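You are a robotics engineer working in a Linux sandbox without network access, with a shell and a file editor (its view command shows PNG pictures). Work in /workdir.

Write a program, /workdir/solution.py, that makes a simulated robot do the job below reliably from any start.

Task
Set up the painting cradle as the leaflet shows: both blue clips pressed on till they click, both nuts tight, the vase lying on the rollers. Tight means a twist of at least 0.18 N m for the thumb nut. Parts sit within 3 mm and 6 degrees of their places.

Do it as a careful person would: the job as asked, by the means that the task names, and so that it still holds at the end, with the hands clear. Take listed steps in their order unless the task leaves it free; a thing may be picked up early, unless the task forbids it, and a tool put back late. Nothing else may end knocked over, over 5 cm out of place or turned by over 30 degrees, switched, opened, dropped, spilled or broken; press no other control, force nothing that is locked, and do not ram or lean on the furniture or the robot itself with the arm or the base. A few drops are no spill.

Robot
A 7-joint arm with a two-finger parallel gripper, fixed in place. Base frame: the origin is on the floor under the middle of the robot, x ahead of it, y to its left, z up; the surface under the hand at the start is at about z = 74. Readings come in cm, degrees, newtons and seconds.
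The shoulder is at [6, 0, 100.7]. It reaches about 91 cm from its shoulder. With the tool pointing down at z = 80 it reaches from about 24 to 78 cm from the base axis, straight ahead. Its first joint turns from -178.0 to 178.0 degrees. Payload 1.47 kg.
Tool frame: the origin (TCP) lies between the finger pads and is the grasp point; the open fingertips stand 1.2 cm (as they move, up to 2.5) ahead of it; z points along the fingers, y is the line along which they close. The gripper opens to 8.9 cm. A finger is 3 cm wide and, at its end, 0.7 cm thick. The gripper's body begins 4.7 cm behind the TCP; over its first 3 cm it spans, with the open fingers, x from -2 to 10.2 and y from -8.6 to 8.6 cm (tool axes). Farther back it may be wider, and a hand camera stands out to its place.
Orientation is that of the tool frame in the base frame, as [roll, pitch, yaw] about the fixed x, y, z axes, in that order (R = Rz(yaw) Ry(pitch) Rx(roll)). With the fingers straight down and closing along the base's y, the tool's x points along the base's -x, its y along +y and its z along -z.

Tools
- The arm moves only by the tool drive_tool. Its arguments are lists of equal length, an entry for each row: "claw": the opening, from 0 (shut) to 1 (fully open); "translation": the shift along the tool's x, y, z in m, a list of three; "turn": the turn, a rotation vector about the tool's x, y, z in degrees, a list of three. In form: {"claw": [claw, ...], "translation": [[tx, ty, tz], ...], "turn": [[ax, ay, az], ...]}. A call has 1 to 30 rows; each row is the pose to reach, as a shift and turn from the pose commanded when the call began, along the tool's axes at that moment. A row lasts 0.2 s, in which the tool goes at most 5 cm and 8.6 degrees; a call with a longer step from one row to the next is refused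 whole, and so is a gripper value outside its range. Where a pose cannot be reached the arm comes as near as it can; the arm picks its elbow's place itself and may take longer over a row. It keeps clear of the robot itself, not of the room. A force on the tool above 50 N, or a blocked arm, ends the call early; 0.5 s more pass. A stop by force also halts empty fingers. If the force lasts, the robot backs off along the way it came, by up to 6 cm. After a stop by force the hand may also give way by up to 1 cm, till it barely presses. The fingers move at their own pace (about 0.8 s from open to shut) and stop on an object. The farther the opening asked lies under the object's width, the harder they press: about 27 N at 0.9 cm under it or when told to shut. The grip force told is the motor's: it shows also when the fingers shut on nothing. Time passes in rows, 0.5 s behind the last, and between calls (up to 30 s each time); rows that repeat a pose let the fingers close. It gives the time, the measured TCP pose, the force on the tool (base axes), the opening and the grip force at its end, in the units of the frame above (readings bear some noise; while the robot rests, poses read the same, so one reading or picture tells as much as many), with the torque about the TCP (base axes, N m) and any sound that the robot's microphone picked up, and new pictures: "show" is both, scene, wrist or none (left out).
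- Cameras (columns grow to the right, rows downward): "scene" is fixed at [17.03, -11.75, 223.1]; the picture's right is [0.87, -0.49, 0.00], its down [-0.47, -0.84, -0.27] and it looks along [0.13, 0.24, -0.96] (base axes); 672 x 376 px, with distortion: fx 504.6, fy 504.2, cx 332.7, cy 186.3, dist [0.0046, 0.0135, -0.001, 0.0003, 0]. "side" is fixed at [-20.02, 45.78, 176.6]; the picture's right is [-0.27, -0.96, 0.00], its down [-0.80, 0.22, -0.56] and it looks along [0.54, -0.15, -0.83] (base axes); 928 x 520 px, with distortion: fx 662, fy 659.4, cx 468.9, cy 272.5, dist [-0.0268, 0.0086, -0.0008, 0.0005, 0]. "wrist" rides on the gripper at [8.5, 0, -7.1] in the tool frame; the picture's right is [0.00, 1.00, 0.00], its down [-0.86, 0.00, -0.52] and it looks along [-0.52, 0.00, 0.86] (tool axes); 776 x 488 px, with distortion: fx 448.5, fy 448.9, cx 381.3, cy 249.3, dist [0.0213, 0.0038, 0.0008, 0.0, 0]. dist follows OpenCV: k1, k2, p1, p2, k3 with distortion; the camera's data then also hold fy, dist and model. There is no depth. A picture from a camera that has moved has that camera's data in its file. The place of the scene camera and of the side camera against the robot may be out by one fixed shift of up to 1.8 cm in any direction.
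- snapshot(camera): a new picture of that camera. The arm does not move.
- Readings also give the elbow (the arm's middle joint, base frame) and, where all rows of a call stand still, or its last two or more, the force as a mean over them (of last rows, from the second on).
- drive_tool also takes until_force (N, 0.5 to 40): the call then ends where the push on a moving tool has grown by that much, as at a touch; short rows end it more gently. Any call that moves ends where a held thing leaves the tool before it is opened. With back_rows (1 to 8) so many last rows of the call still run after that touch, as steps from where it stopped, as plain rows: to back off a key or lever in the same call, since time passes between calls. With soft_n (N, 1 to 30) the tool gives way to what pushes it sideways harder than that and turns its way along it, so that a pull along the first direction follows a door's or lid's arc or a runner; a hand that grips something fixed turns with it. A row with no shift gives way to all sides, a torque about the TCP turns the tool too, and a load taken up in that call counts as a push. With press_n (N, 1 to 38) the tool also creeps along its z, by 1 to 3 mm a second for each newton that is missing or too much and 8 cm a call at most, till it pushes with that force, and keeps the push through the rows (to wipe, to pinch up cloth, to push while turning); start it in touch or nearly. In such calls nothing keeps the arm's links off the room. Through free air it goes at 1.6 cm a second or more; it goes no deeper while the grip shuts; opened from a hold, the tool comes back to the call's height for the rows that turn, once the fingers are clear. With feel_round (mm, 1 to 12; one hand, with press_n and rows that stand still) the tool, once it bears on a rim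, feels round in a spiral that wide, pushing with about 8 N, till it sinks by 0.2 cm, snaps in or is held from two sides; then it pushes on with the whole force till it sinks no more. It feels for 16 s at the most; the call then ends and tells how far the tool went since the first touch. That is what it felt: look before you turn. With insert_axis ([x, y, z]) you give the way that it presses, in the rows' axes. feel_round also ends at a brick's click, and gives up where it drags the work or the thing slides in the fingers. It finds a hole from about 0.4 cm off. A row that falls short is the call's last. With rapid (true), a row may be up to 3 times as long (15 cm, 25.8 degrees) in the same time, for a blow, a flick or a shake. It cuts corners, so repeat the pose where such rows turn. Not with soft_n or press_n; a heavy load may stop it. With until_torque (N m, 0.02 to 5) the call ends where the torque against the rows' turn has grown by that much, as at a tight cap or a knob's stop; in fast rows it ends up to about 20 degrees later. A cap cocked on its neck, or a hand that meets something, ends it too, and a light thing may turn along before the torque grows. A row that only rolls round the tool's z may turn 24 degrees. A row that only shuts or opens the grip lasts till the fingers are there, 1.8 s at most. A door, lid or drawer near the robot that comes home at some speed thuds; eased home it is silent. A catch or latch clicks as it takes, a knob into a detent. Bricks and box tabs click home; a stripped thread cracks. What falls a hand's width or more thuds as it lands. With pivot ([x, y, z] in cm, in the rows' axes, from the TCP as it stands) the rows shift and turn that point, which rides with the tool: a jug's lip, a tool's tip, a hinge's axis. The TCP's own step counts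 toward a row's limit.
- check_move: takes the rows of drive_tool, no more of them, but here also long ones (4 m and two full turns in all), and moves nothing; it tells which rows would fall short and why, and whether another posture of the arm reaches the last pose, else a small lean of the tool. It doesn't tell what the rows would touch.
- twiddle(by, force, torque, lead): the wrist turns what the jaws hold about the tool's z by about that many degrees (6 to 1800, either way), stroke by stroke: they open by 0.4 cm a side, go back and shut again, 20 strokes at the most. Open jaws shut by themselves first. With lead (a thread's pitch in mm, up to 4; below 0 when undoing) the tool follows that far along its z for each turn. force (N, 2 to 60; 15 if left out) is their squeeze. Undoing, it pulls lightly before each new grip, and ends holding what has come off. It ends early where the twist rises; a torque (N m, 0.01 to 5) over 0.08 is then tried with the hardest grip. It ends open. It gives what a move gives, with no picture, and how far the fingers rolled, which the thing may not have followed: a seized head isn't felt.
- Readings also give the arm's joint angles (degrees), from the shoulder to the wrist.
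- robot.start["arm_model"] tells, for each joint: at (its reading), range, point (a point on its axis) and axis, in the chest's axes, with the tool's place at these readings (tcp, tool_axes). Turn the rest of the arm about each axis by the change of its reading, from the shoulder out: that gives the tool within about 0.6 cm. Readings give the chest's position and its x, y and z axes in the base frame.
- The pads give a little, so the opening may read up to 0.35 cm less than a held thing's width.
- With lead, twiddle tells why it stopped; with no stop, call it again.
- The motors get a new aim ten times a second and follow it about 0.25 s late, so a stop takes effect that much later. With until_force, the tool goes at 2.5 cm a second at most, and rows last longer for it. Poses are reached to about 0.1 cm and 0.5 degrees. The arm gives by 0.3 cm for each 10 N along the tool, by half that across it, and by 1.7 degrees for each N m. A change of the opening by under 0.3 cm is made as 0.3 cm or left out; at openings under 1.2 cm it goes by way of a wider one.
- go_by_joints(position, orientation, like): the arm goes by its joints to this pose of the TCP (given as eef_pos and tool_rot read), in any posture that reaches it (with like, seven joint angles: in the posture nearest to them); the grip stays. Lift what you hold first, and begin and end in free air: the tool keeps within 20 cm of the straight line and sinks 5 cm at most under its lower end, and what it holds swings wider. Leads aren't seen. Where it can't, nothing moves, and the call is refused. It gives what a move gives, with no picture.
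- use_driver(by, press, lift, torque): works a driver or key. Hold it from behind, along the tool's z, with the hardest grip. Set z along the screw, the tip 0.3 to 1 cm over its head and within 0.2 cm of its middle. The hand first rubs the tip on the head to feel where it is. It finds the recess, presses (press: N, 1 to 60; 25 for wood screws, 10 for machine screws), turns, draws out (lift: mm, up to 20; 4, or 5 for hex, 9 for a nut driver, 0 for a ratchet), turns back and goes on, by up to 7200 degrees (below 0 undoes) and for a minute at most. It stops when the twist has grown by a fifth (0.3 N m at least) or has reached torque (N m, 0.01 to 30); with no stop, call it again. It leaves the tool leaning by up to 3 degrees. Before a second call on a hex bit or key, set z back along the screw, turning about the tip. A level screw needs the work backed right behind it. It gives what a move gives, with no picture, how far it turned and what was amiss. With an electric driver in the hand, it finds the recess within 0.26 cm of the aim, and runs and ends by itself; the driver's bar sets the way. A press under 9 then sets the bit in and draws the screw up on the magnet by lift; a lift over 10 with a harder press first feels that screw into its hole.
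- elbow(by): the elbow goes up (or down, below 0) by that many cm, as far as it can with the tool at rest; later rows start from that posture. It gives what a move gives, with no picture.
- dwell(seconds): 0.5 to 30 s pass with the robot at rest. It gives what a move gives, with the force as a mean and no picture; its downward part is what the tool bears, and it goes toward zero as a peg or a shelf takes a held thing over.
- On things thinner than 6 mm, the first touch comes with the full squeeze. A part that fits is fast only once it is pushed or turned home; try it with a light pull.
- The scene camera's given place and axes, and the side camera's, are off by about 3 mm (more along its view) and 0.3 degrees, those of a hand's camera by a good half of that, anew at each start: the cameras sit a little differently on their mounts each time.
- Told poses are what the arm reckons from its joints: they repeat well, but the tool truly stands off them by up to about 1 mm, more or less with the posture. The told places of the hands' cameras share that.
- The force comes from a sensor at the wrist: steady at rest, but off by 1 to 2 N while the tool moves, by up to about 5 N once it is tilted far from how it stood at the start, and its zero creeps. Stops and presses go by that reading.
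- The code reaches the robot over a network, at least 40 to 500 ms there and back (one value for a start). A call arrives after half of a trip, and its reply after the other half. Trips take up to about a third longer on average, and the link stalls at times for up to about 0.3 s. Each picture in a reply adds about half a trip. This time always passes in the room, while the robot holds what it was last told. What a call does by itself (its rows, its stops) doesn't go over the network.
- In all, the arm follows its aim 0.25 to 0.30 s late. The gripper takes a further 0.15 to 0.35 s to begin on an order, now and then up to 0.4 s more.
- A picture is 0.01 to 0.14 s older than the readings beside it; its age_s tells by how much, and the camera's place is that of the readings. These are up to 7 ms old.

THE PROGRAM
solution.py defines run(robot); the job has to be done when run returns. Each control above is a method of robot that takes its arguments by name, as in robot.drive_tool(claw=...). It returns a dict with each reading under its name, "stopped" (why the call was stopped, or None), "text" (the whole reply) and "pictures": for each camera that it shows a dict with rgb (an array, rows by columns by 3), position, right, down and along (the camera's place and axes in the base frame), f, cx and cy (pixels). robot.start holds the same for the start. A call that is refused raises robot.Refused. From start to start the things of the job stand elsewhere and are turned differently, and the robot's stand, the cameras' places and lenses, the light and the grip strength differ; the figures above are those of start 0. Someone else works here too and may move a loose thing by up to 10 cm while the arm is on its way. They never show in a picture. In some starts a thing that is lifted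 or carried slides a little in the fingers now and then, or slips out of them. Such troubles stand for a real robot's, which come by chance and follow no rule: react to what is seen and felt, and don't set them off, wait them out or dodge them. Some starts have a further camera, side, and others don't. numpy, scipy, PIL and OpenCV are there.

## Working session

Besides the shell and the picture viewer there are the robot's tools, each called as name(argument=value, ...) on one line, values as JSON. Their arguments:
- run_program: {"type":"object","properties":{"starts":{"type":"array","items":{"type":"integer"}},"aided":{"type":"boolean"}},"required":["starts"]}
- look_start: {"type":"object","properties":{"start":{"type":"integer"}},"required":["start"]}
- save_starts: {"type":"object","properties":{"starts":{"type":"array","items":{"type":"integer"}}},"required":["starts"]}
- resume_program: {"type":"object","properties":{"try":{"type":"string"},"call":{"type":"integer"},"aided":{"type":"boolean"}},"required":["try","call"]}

Start 0 reads:
time_s: 0.0
eef_pos: [44.98, -1.45, 102.77]
tool_rot: [-179.9, 0.1, -180.0]
contact_force: [0.0, 0.0, 0.0]
ft_torque: [0.0, 0.0, 0.0]
gripper_width: 8.88
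gripper_force: 0.0
joint angles: [79.6, -46.8, -59.0, 121.6, -38.8, 87.8, -147.3]
elbow: [6.9, -19.98, 122.7]
chest position: [-0.01, -0.01, 100.7]
chest axes: [[1.0, 0.0002, 0.0], [-0.0002, 1.0, 0.0], [0.0, 0.0, 1.0]]
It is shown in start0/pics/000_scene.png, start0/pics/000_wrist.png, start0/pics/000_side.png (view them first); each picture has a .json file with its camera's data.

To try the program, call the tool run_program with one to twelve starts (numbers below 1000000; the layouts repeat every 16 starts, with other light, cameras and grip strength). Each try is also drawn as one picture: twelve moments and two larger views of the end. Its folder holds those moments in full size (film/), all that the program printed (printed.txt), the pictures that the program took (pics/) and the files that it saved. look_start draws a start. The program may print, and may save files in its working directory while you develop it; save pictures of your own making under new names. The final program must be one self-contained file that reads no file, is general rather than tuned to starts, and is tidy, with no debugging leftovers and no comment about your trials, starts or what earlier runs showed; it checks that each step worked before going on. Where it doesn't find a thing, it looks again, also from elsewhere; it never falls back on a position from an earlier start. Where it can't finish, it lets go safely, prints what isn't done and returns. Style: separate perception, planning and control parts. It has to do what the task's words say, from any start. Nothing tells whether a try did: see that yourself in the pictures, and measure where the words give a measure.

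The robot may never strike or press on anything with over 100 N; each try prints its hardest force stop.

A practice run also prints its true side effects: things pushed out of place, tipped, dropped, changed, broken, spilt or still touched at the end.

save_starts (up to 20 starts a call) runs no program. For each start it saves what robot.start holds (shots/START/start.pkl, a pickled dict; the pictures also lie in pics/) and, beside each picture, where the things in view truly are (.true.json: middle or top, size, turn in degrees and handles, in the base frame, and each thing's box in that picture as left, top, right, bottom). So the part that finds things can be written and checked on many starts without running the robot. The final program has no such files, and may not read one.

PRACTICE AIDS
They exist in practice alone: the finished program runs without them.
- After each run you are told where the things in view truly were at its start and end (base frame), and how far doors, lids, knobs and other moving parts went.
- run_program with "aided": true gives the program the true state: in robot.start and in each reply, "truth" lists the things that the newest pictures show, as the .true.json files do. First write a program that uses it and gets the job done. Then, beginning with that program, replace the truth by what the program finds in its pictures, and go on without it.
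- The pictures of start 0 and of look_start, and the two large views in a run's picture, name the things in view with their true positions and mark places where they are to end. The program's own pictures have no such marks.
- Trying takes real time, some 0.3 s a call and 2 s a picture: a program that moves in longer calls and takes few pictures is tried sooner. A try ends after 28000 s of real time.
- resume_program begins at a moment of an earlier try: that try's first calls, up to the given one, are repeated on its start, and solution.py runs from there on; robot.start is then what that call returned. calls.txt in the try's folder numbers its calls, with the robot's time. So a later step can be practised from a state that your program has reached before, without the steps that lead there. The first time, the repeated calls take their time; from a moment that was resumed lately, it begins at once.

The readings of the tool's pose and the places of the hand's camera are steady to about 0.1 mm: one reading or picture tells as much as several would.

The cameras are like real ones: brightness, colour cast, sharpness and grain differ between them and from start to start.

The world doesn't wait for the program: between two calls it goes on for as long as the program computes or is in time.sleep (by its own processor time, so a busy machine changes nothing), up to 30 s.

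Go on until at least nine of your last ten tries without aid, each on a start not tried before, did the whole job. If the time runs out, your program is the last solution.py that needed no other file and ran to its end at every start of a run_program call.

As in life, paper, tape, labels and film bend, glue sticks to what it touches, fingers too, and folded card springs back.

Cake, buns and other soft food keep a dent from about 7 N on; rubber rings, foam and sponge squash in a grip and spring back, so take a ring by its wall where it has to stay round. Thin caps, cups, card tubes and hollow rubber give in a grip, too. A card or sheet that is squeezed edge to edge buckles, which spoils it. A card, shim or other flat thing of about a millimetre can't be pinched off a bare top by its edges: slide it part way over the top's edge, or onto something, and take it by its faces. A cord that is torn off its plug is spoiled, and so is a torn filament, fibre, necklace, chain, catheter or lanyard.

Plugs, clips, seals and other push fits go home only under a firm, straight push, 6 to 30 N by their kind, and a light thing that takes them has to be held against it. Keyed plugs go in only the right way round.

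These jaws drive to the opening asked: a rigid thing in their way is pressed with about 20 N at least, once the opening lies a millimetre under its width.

```bash
cd /workdir; ls -laR . | head -50; cat start0/pics/*.json; nproc; free -g; python3 -V
```

```text
.:
total 16
drwxr-xr-x  4 agent agent 4096 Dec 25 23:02 .
drwxr-xr-x 22 root  root  4096 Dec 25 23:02 ..
drwxr-xr-x  2 agent agent 4096 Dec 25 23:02 pics
drwxr-xr-x  3 agent agent 4096 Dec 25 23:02 start0

./pics:
total 8
drwxr-xr-x 2 agent agent 4096 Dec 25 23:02 .
drwxr-xr-x 4 agent agent 4096 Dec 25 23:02 ..

./start0:
total 12
drwxr-xr-x 3 agent agent 4096 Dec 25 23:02 .
drwxr-xr-x 4 agent agent 4096 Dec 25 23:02 ..
drwxr-xr-x 2 agent agent 4096 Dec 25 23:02 pics

./start0/pics:
total 1500
drwxr-xr-x 2 agent agent   4096 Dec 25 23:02 .
drwxr-xr-x 3 agent agent   4096 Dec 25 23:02 ..
-rw-r--r-- 1 agent agent    272 Jan  1  1970 000_scene.json
-rw-r--r-- 1 agent agent 322254 Jan  1  1970 000_scene.png
-rw-r--r-- 1 agent agent    274 Jan  1  1970 000_side.json
-rw-r--r-- 1 agent agent 706527 Jan  1  1970 000_side.png
-rw-r--r-- 1 agent agent    265 Jan  1  1970 000_wrist.json
-rw-r--r-- 1 agent agent 480064 Jan  1  1970 000_wrist.png
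{"position": [17.03, -11.75, 223.1], "right": [0.8699, -0.4932, 0.0], "down": [-0.4747, -0.8373, -0.2712], "along": [0.1338, 0.236, -0.9625], "f": 504.6, "cx": 332.7, "cy": 186.3, "fy": 504.2, "dist": [0.0046, 0.0135, -0.001, 0.0003, 0], "model": "radial", "age_s": 0.103}{"position": [-20.02, 45.78, 176.6], "right": [-0.2676, -0.9635, 0.0], "down": [-0.8004, 0.2223, -0.5567], "along": [0.5364, -0.149, -0.8307], "f": 662.0, "cx": 468.9, "cy": 272.5, "fy": 659.4, "dist": [-0.0268, 0.0086, -0.0008, 0.0005, 0], "model": "radial", "age_s": 0.11}{"position": [36.41, -1.44, 109.87], "right": [0.0008, 1.0, -0.0008], "down": [0.856, -0.0003, 0.517], "along": [0.517, -0.0012, -0.856], "f": 448.5, "cx": 381.3, "cy": 249.3, "fy": 448.9, "dist": [0.0213, 0.0038, 0.0008, 0.0, 0], "model": "radial", "age_s": 0.115}2
               total        used        free      shared  buff/cache   available
Mem:               3           0           3           0           0           3
Swap:              0           0           0
Python 3.13.15
```

View /workdir/start0/pics/000_scene.png

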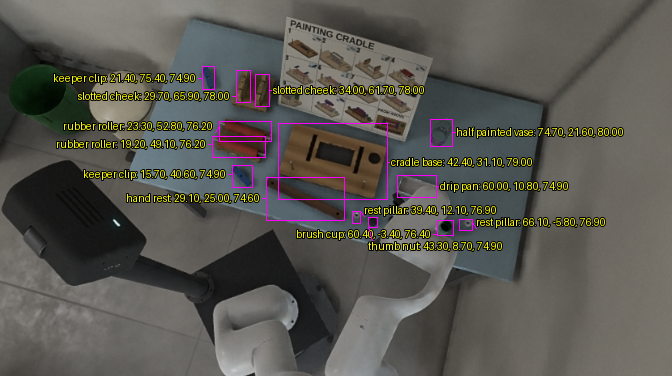

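View /workdir/start0/pics/000_wrist.png

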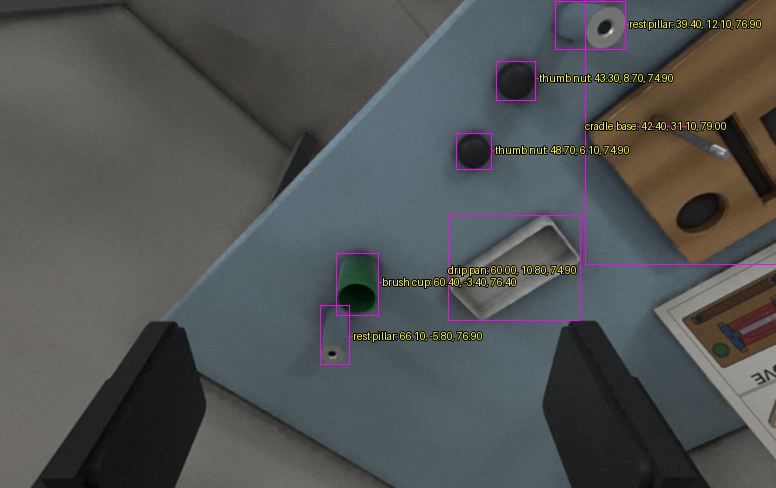

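View /workdir/start0/pics/000_side.png

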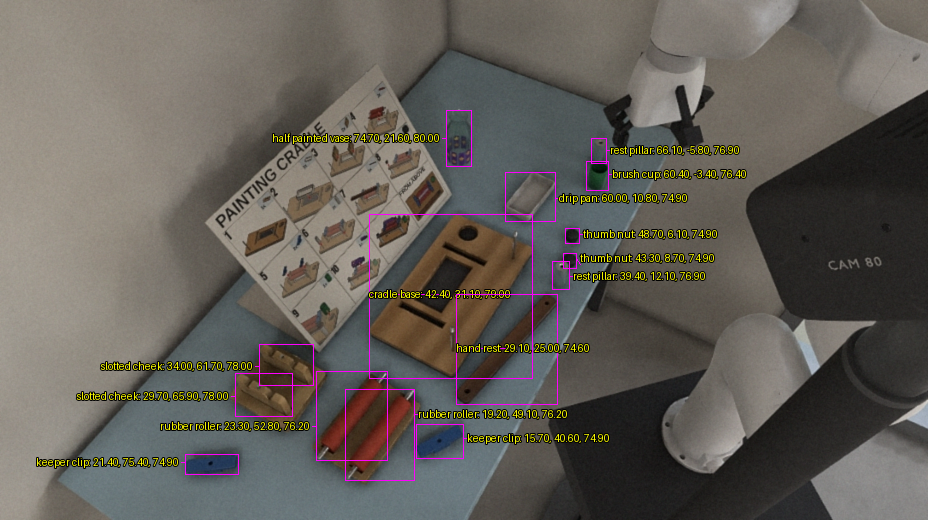

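save_starts(starts=[0,1,2,3,4,5,6,7,8,9,10,11,12,13,14,15])

```text
shots/0: start.pkl, pics/000_scene.true.json, pics/000_wrist.true.json, pics/000_side.true.json
shots/1: start.pkl, pics/000_scene.true.json, pics/000_wrist.true.json, pics/000_side.true.json
shots/2: start.pkl, pics/000_scene.true.json, pics/000_wrist.true.json, pics/000_side.true.json
shots/3: start.pkl, pics/000_scene.true.json, pics/000_wrist.true.json, pics/000_side.true.json
shots/4: start.pkl, pics/000_scene.true.json, pics/000_wrist.true.json, pics/000_side.true.json
shots/5: start.pkl, pics/000_scene.true.json, pics/000_wrist.true.json, pics/000_side.true.json
shots/6: start.pkl, pics/000_scene.true.json, pics/000_wrist.true.json, pics/000_side.true.json
shots/7: start.pkl, pics/000_scene.true.json, pics/000_wrist.true.json, pics/000_side.true.json
shots/8: start.pkl, pics/000_scene.true.json, pics/000_wrist.true.json, pics/000_side.true.json
shots/9: start.pkl, pics/000_scene.true.json, pics/000_wrist.true.json, pics/000_side.true.json
shots/10: start.pkl, pics/000_scene.true.json, pics/000_wrist.true.json, pics/000_side.true.json
shots/11: start.pkl, pics/000_scene.true.json, pics/000_wrist.true.json, pics/000_side.true.json
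shots/12: start.pkl, pics/000_scene.true.json, pics/000_wrist.true.json, pics/000_side.true.json
shots/13: start.pkl, pics/000_scene.true.json, pics/000_wrist.true.json, pics/000_side.true.json
shots/14: start.pkl, pics/000_scene.true.json, pics/000_wrist.true.json, pics/000_side.true.json
shots/15: start.pkl, pics/000_scene.true.json, pics/000_wrist.true.json, pics/000_side.true.json
```

look_start(start=1)

```text
time_s: 0.0
eef_pos: [29.37, 31.03, 103.85]
tool_rot: [180.0, 0.0, -180.0]
contact_force: [0.0, 0.0, 0.0]
ft_torque: [0.0, 0.0, 0.0]
gripper_width: 8.88
gripper_force: 0.0
joint angles: [52.3, -17.6, 0.6, 123.1, 0.2, 74.5, -127.2]
elbow: [3.6, -3.01, 130.2]
chest position: [0.0, -0.0, 100.7]
chest axes: [[1.0, 0.0002, 0.0], [-0.0002, 1.0, 0.0], [0.0, 0.0, 1.0]]
pictures: runs/002_start1/pics/000_scene.png, runs/002_start1/pics/000_wrist.png, runs/002_start1/pics/000_side.png
```

```bash
cd /workdir; ls -R shots/0 runs; cat shots/0/pics/000_scene.true.json; echo; python3 -c "
import pickle
d=pickle.load(open('shots/0/start.pkl','rb'))
for k,v in d.items():
    if k!='pictures': print(k,v)
for k,v in d['pictures'].items():
    print(k,{a:(b if a!='rgb' else b.shape) for a,b in v.items()})
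"
```

```text
runs:
002_start1

runs/002_start1:
pics

runs/002_start1/pics:
000_scene.json
000_scene.png
000_side.json
000_side.png
000_wrist.json
000_wrist.png

shots/0:
pics
start.pkl

shots/0/pics:
000_scene.json
000_scene.png
000_scene.true.json
000_side.json
000_side.png
000_side.true.json
000_wrist.json
000_wrist.png
000_wrist.true.json
{"time_s": 0.0, "things": [{"name": "cradle base", "centre": [42.4, 31.1, 79.0], "size": [30.0, 17.0, 10.1], "yaw": -45.0, "tilt": 0, "foot_top_z": [74.0, 84.1], "box": [278, 123, 387, 199]}, {"name": "drip pan", "centre": [60.0, 10.8, 74.9], "size": [10.9, 5.4, 1.8], "yaw": 131.0, "tilt": 0, "foot_top_z": [74.0, 75.8], "box": [397, 175, 436, 197]}, {"name": "slotted cheek", "centre": [29.7, 65.9, 78.0], "size": [1.2, 9.0, 6.4], "yaw": -44.0, "tilt": 0, "foot_top_z": [74.8, 81.2], "box": [236, 70, 250, 102]}, {"name": "rubber roller", "centre": [19.2, 49.1, 76.2], "size": [17.2, 2.8, 2.8], "yaw": -48.0, "tilt": 0, "foot_top_z": [74.8, 77.6], "box": [212, 136, 265, 157]}, {"name": "rest pillar", "centre": [66.1, -5.8, 76.9], "size": [2.2, 2.2, 5.8], "yaw": -177.0, "tilt": 0, "foot_top_z": [74.0, 79.8], "box": [459, 219, 472, 230]}, {"name": "slotted cheek", "centre": [34.0, 61.7, 78.0], "size": [1.2, 9.0, 6.4], "yaw": -44.0, "tilt": 0, "foot_top_z": [74.8, 81.2], "box": [255, 74, 269, 106]}, {"name": "rubber roller", "centre": [23.3, 52.8, 76.2], "size": [17.2, 2.8, 2.8], "yaw": -48.0, "tilt": 0, "foot_top_z": [74.8, 77.6], "box": [219, 121, 271, 141]}, {"name": "rest pillar", "centre": [39.4, 12.1, 76.9], "size": [2.2, 2.2, 5.8], "yaw": 1.0, "tilt": 0, "foot_top_z": [74.0, 79.8], "box": [352, 211, 360, 223]}, {"name": "hand rest", "centre": [29.1, 25.0, 74.6], "size": [25.6, 2.8, 1.2], "yaw": -55.0, "tilt": 0, "foot_top_z": [74.0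, 75.2], "box": [266, 177, 344, 220]}, {"name": "brush cup", "centre": [60.4, -3.4, 76.4], "size": [3.6, 3.6, 4.8], "yaw": -157.0, "tilt": 0, "foot_top_z": [74.0, 78.8], "box": [437, 220, 453, 235]}, {"name": "half painted vase", "centre": [74.7, 21.6, 80.0], "size": [5.0, 5.0, 12.1], "yaw": 177.0, "tilt": 0, "foot_top_z": [74.0, 86.1], "box": [430, 119, 452, 146]}, {"name": "keeper clip", "centre": [21.4, 75.4, 74.9], "size": [2.0, 7.6, 1.8], "yaw": -9.0, "tilt": 0, "foot_top_z": [74.0, 75.8], "box": [202, 66, 214, 89]}, {"name": "thumb nut", "centre": [43.3, 8.7, 74.9], "size": [2.6, 2.6, 1.8], "yaw": 105.0, "tilt": 0, "foot_top_z": [74.0, 75.8], "box": [368, 217, 377, 227]}, {"name": "keeper clip", "centre": [15.7, 40.6, 74.9], "size": [2.0, 7.6, 1.8], "yaw": -167.0, "tilt": 0, "foot_top_z": [74.0, 75.8], "box": [232, 165, 252, 187]}, {"name": "thumb nut", "centre": [48.7, 6.1, 74.9], "size": [2.6, 2.6, 1.8], "yaw": -146.0, "tilt": 0, "foot_top_z": [74.0, 75.8]}]}
stopped None
text time_s: 0.0
eef_pos: [44.98, -1.45, 102.77]
tool_rot: [-179.9, 0.1, -180.0]
contact_force: [0.0, 0.0, 0.0]
ft_torque: [0.0, 0.0, 0.0]
gripper_width: 8.88
gripper_force: 0.0
joint angles: [79.6, -46.8, -59.0, 121.6, -38.8, 87.8, -147.3]
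elbow: [6.9, -19.98, 122.7]
chest position: [-0.01, -0.01, 100.7]
chest axes: [[1.0, 0.0002, 0.0], [-0.0002, 1.0, 0.0], [0.0, 0.0, 1.0]]
time_s 0.0
eef_pos [44.98, -1.45, 102.77]
tool_rot [-179.9, 0.1, -180.0]
contact_force [0.0, 0.0, 0.0]
ft_torque [0.0, 0.0, 0.0]
gripper_width 8.88
gripper_force 0.0
joint angles [79.6, -46.8, -59.0, 121.6, -38.8, 87.8, -147.3]
elbow [6.9, -19.98, 122.7]
chest position [-0.01, -0.01, 100.7]
chest axes [[1.0, 0.0002, 0.0], [-0.0002, 1.0, 0.0], [0.0, 0.0, 1.0]]
arm_model {'at': [79.61, -46.85, -59.04, 121.56, -38.84, 87.78, -147.34], 'range': [[-175.0, 175.0], [-116.0, 118.0], [-175.0, 175.0], [-3.0, 181.0], [-175.0, 175.0], [-95.0, 178.0], [-175.0, 175.0]], 'point': [[6.0, 0.0, 0.0], [6.0, 0.0, 0.0], [2.14, -21.03, 20.04], [6.91, -20.02, 22.01], [38.54, -5.53, 26.74], [38.54, -5.53, 26.74], [44.96, -1.44, 17.04]], 'axis': [[0.0, 0.0, 1.0], [-0.9836, 0.1803, 0.0], [-0.1316, -0.7176, 0.6839], [-0.4002, 0.6697, 0.6256], [0.8416, 0.5387, -0.0382], [-0.5392, 0.8422, -0.0015], [0.0013, -0.0009, -1.0]], 'slides': [False, False, False, False, False, False, False], 'tcp': [44.97, -1.46, 2.06], 'tool_axes': [[-1.0, 0.0005, -0.0013], [0.0005, 1.0, -0.0009], [0.0013, -0.0009, -1.0]]}
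scene {'position': array([ 17.03, -11.75, 223.1 ]), 'right': array([ 0.8699, -0.4932,  0.    ]), 'down': array([-0.4747, -0.8373, -0.2712]), 'along': array([ 0.1338,  0.236 , -0.9625]), 'f': 504.6, 'cx': 332.7, 'cy': 186.3, 'fy': 504.2, 'dist': array([ 0.0046,  0.0135, -0.001 ,  0.0003,  0.    ]), 'model': 'radial', 'age_s': 0.103, 'rgb': (376, 672, 3)}
wrist {'position': array([ 36.41,  -1.44, 109.87]), 'right': array([ 8.e-04,  1.e+00, -8.e-04]), 'down': array([ 8.56e-01, -3.00e-04,  5.17e-01]), 'along': array([ 0.517 , -0.0012, -0.856 ]), 'f': 448.5, 'cx': 381.3, 'cy': 249.3, 'fy': 448.9, 'dist': array([0.0213, 0.0038, 0.0008, 0.    , 0.    ]), 'model': 'radial', 'age_s': 0.115, 'rgb': (488, 776, 3)}
side {'position': array([-20.02,  45.78, 176.6 ]), 'right': array([-0.2676, -0.9635,  0.    ]), 'down': array([-0.8004,  0.2223, -0.5567]), 'along': array([ 0.5364, -0.149 , -0.8307]), 'f': 662.0, 'cx': 468.9, 'cy': 272.5, 'fy': 659.4, 'dist': array([-0.0268,  0.0086, -0.0008,  0.0005,  0.    ]), 'model': 'radial', 'age_s': 0.11, 'rgb': (520, 928, 3)}
```

View /workdir/runs/002_start1/pics/000_scene.png

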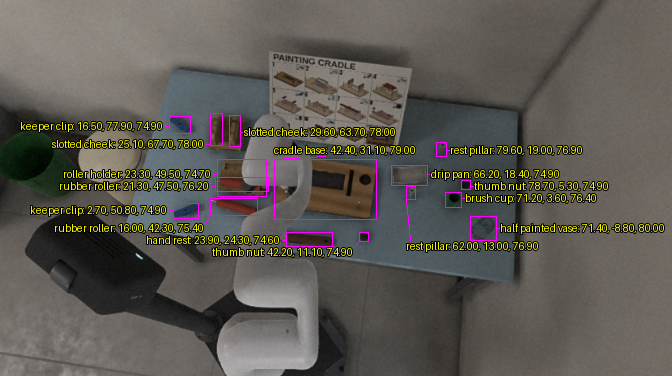

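View /workdir/runs/002_start1/pics/000_wrist.png

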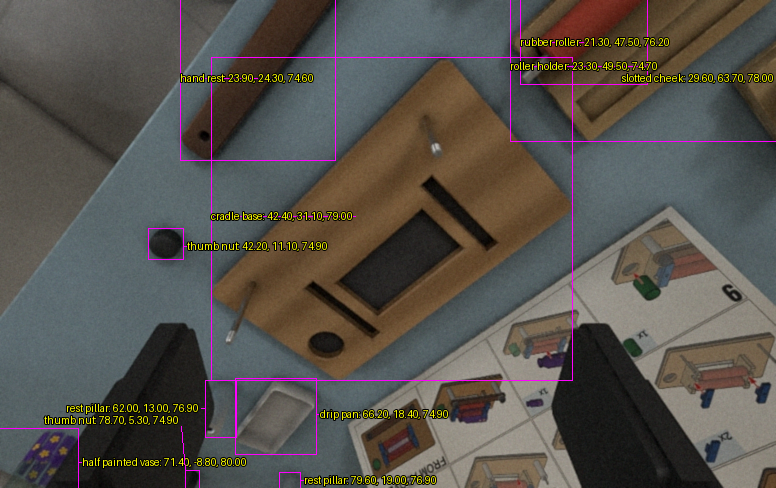

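```bash
cd /workdir; mkdir -p tmp; cat > tmp/mont.py <<'E'
import pickle, numpy as np, cv2, json
for g in range(2):
    ims=[]
    for s in range(8*g,8*g+8):
        d=pickle.load(open(f'shots/{s}/start.pkl','rb'))
        im=d['pictures']['scene']['rgb'][:,:,::-1].copy()
        p=d['pictures']
        print(s,im.shape,list(p), d['eef_pos'],d['tool_rot'],d['chest position'],p['scene']['position'],round(p['scene']['f']),p['wrist']['rgb'].shape,p['wrist']['f'], p['wrist']['position']-np.array(d['eef_pos']))
        im=cv2.resize(im,(840,470))
        cv2.putText(im,str(s),(10,30),0,1,(0,255,255),2)
        ims.append(im)
    cv2.imwrite(f'tmp/m{g}.png',np.vstack([np.hstack(ims[i:i+2]) for i in range(0,8,2)]))
E
python3 tmp/mont.py
```

```text
0 (376, 672, 3) ['scene', 'wrist', 'side'] [44.98, -1.45, 102.77] [-179.9, 0.1, -180.0] [-0.01, -0.01, 100.7] [ 17.03 -11.75 223.1 ] 505 (488, 776, 3) 448.5 [-8.57  0.01  7.1 ]
1 (376, 672, 3) ['scene', 'wrist', 'side'] [29.37, 31.03, 103.85] [180.0, 0.0, -180.0] [0.0, -0.0, 100.7] [ 11.56 -15.2  225.88] 505 (488, 776, 3) 448.5 [-8.46  0.    7.11]
2 (376, 672, 3) ['scene', 'wrist', 'side'] [47.23, -2.62, 103.75] [-179.9, -0.1, 179.8] [0.01, -0.01, 100.72] [ -6.39  26.07 221.69] 505 (488, 776, 3) 448.5 [-8.45  0.03  7.15]
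3 (376, 672, 3) ['scene', 'wrist', 'side'] [1.19, 49.12, 109.81] [-179.9, 0.1, -179.9] [0.03, -0.01, 100.7] [ 23.08   4.26 183.22] 454 (488, 776, 3) 448.5 [-8.56 -0.01  7.1 ]
4 (376, 672, 3) ['scene', 'wrist', 'side'] [44.91, 28.34, 103.16] [-180.0, 0.0, 180.0] [-0.01, -0.02, 100.7] [ 64.86   0.62 187.92] 477 (488, 776, 3) 448.5 [-8.54 -0.04  7.14]
5 (376, 672, 3) ['scene', 'wrist', 'side'] [14.84, 40.78, 111.74] [-180.0, 0.0, -180.0] [0.0, -0.02, 100.72] [ 52.95  31.56 191.35] 408 (488, 776, 3) 448.5 [-8.54 -0.06  7.16]
6 (376, 672, 3) ['scene', 'wrist', 'side'] [-0.75, 45.05, 103.03] [180.0, -0.1, -180.0] [0.01, 0.01, 100.68] [ 30.08  -1.7  187.26] 482 (488, 776, 3) 448.5 [-8.53  0.07  7.16]
7 (376, 672, 3) ['scene', 'wrist', 'side'] [43.63, 3.41, 106.38] [-180.0, 0.0, -180.0] [-0.0, -0.02, 100.71] [ 63.57  41.13 182.86] 362 (488, 776, 3) 448.5 [-8.48  0.01  7.13]
8 (376, 672, 3) ['scene', 'wrist', 'side'] [47.49, 24.39, 112.49] [-180.0, 0.0, -180.0] [0.01, -0.02, 100.71] [ -6.72  35.09 185.37] 398 (488, 776, 3) 448.5 [-8.47  0.03  7.13]
9 (376, 672, 3) ['scene', 'wrist', 'side'] [34.57, 16.2, 108.41] [180.0, 0.3, -179.9] [-0.01, -0.01, 100.7] [ 33.29 -22.76 218.08] 503 (488, 776, 3) 448.5 [-8.51 -0.07  7.08]
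10 (376, 672, 3) ['scene', 'wrist', 'side'] [31.34, -33.52, 103.69] [-180.0, 0.0, -180.0] [0.0, 0.0, 100.68] [ 17.82   3.32 185.74] 477 (488, 776, 3) 448.5 [-8.54 -0.04  7.17]
11 (376, 672, 3) ['scene', 'wrist', 'side'] [37.34, 11.72, 106.84] [179.9, -0.1, -180.0] [-0.01, 0.0, 100.69] [ 36.15  -4.58 182.58] 395 (488, 776, 3) 448.5 [-8.52 -0.04  7.18]
12 (376, 672, 3) ['scene', 'wrist', 'side'] [36.28, 24.08, 109.65] [179.9, 0.0, 180.0] [-0.0, 0.0, 100.71] [ 61.31  17.74 192.31] 502 (488, 776, 3) 448.5 [-8.5   0.02  7.14]
13 (376, 672, 3) ['scene', 'wrist', 'side'] [43.82, -27.56, 103.74] [-179.9, 0.0, -180.0] [0.0, -0.01, 100.69] [ 16.03  27.55 187.9 ] 398 (488, 776, 3) 448.5 [-8.55  0.    7.15]
14 (376, 672, 3) ['scene', 'wrist', 'side'] [21.5, 41.54, 104.65] [-180.0, 0.0, 180.0] [0.01, -0.0, 100.7] [ 20.67   5.25 188.98] 505 (488, 776, 3) 448.5 [-8.49 -0.04  7.17]
15 (376, 672, 3) ['scene', 'wrist', 'side'] [44.45, 12.82, 102.98] [179.8, -0.1, 179.8] [0.0, 0.01, 100.72] [ -0.33  36.35 183.34] 417 (488, 776, 3) 448.5 [-8.45 -0.01  7.12]
```

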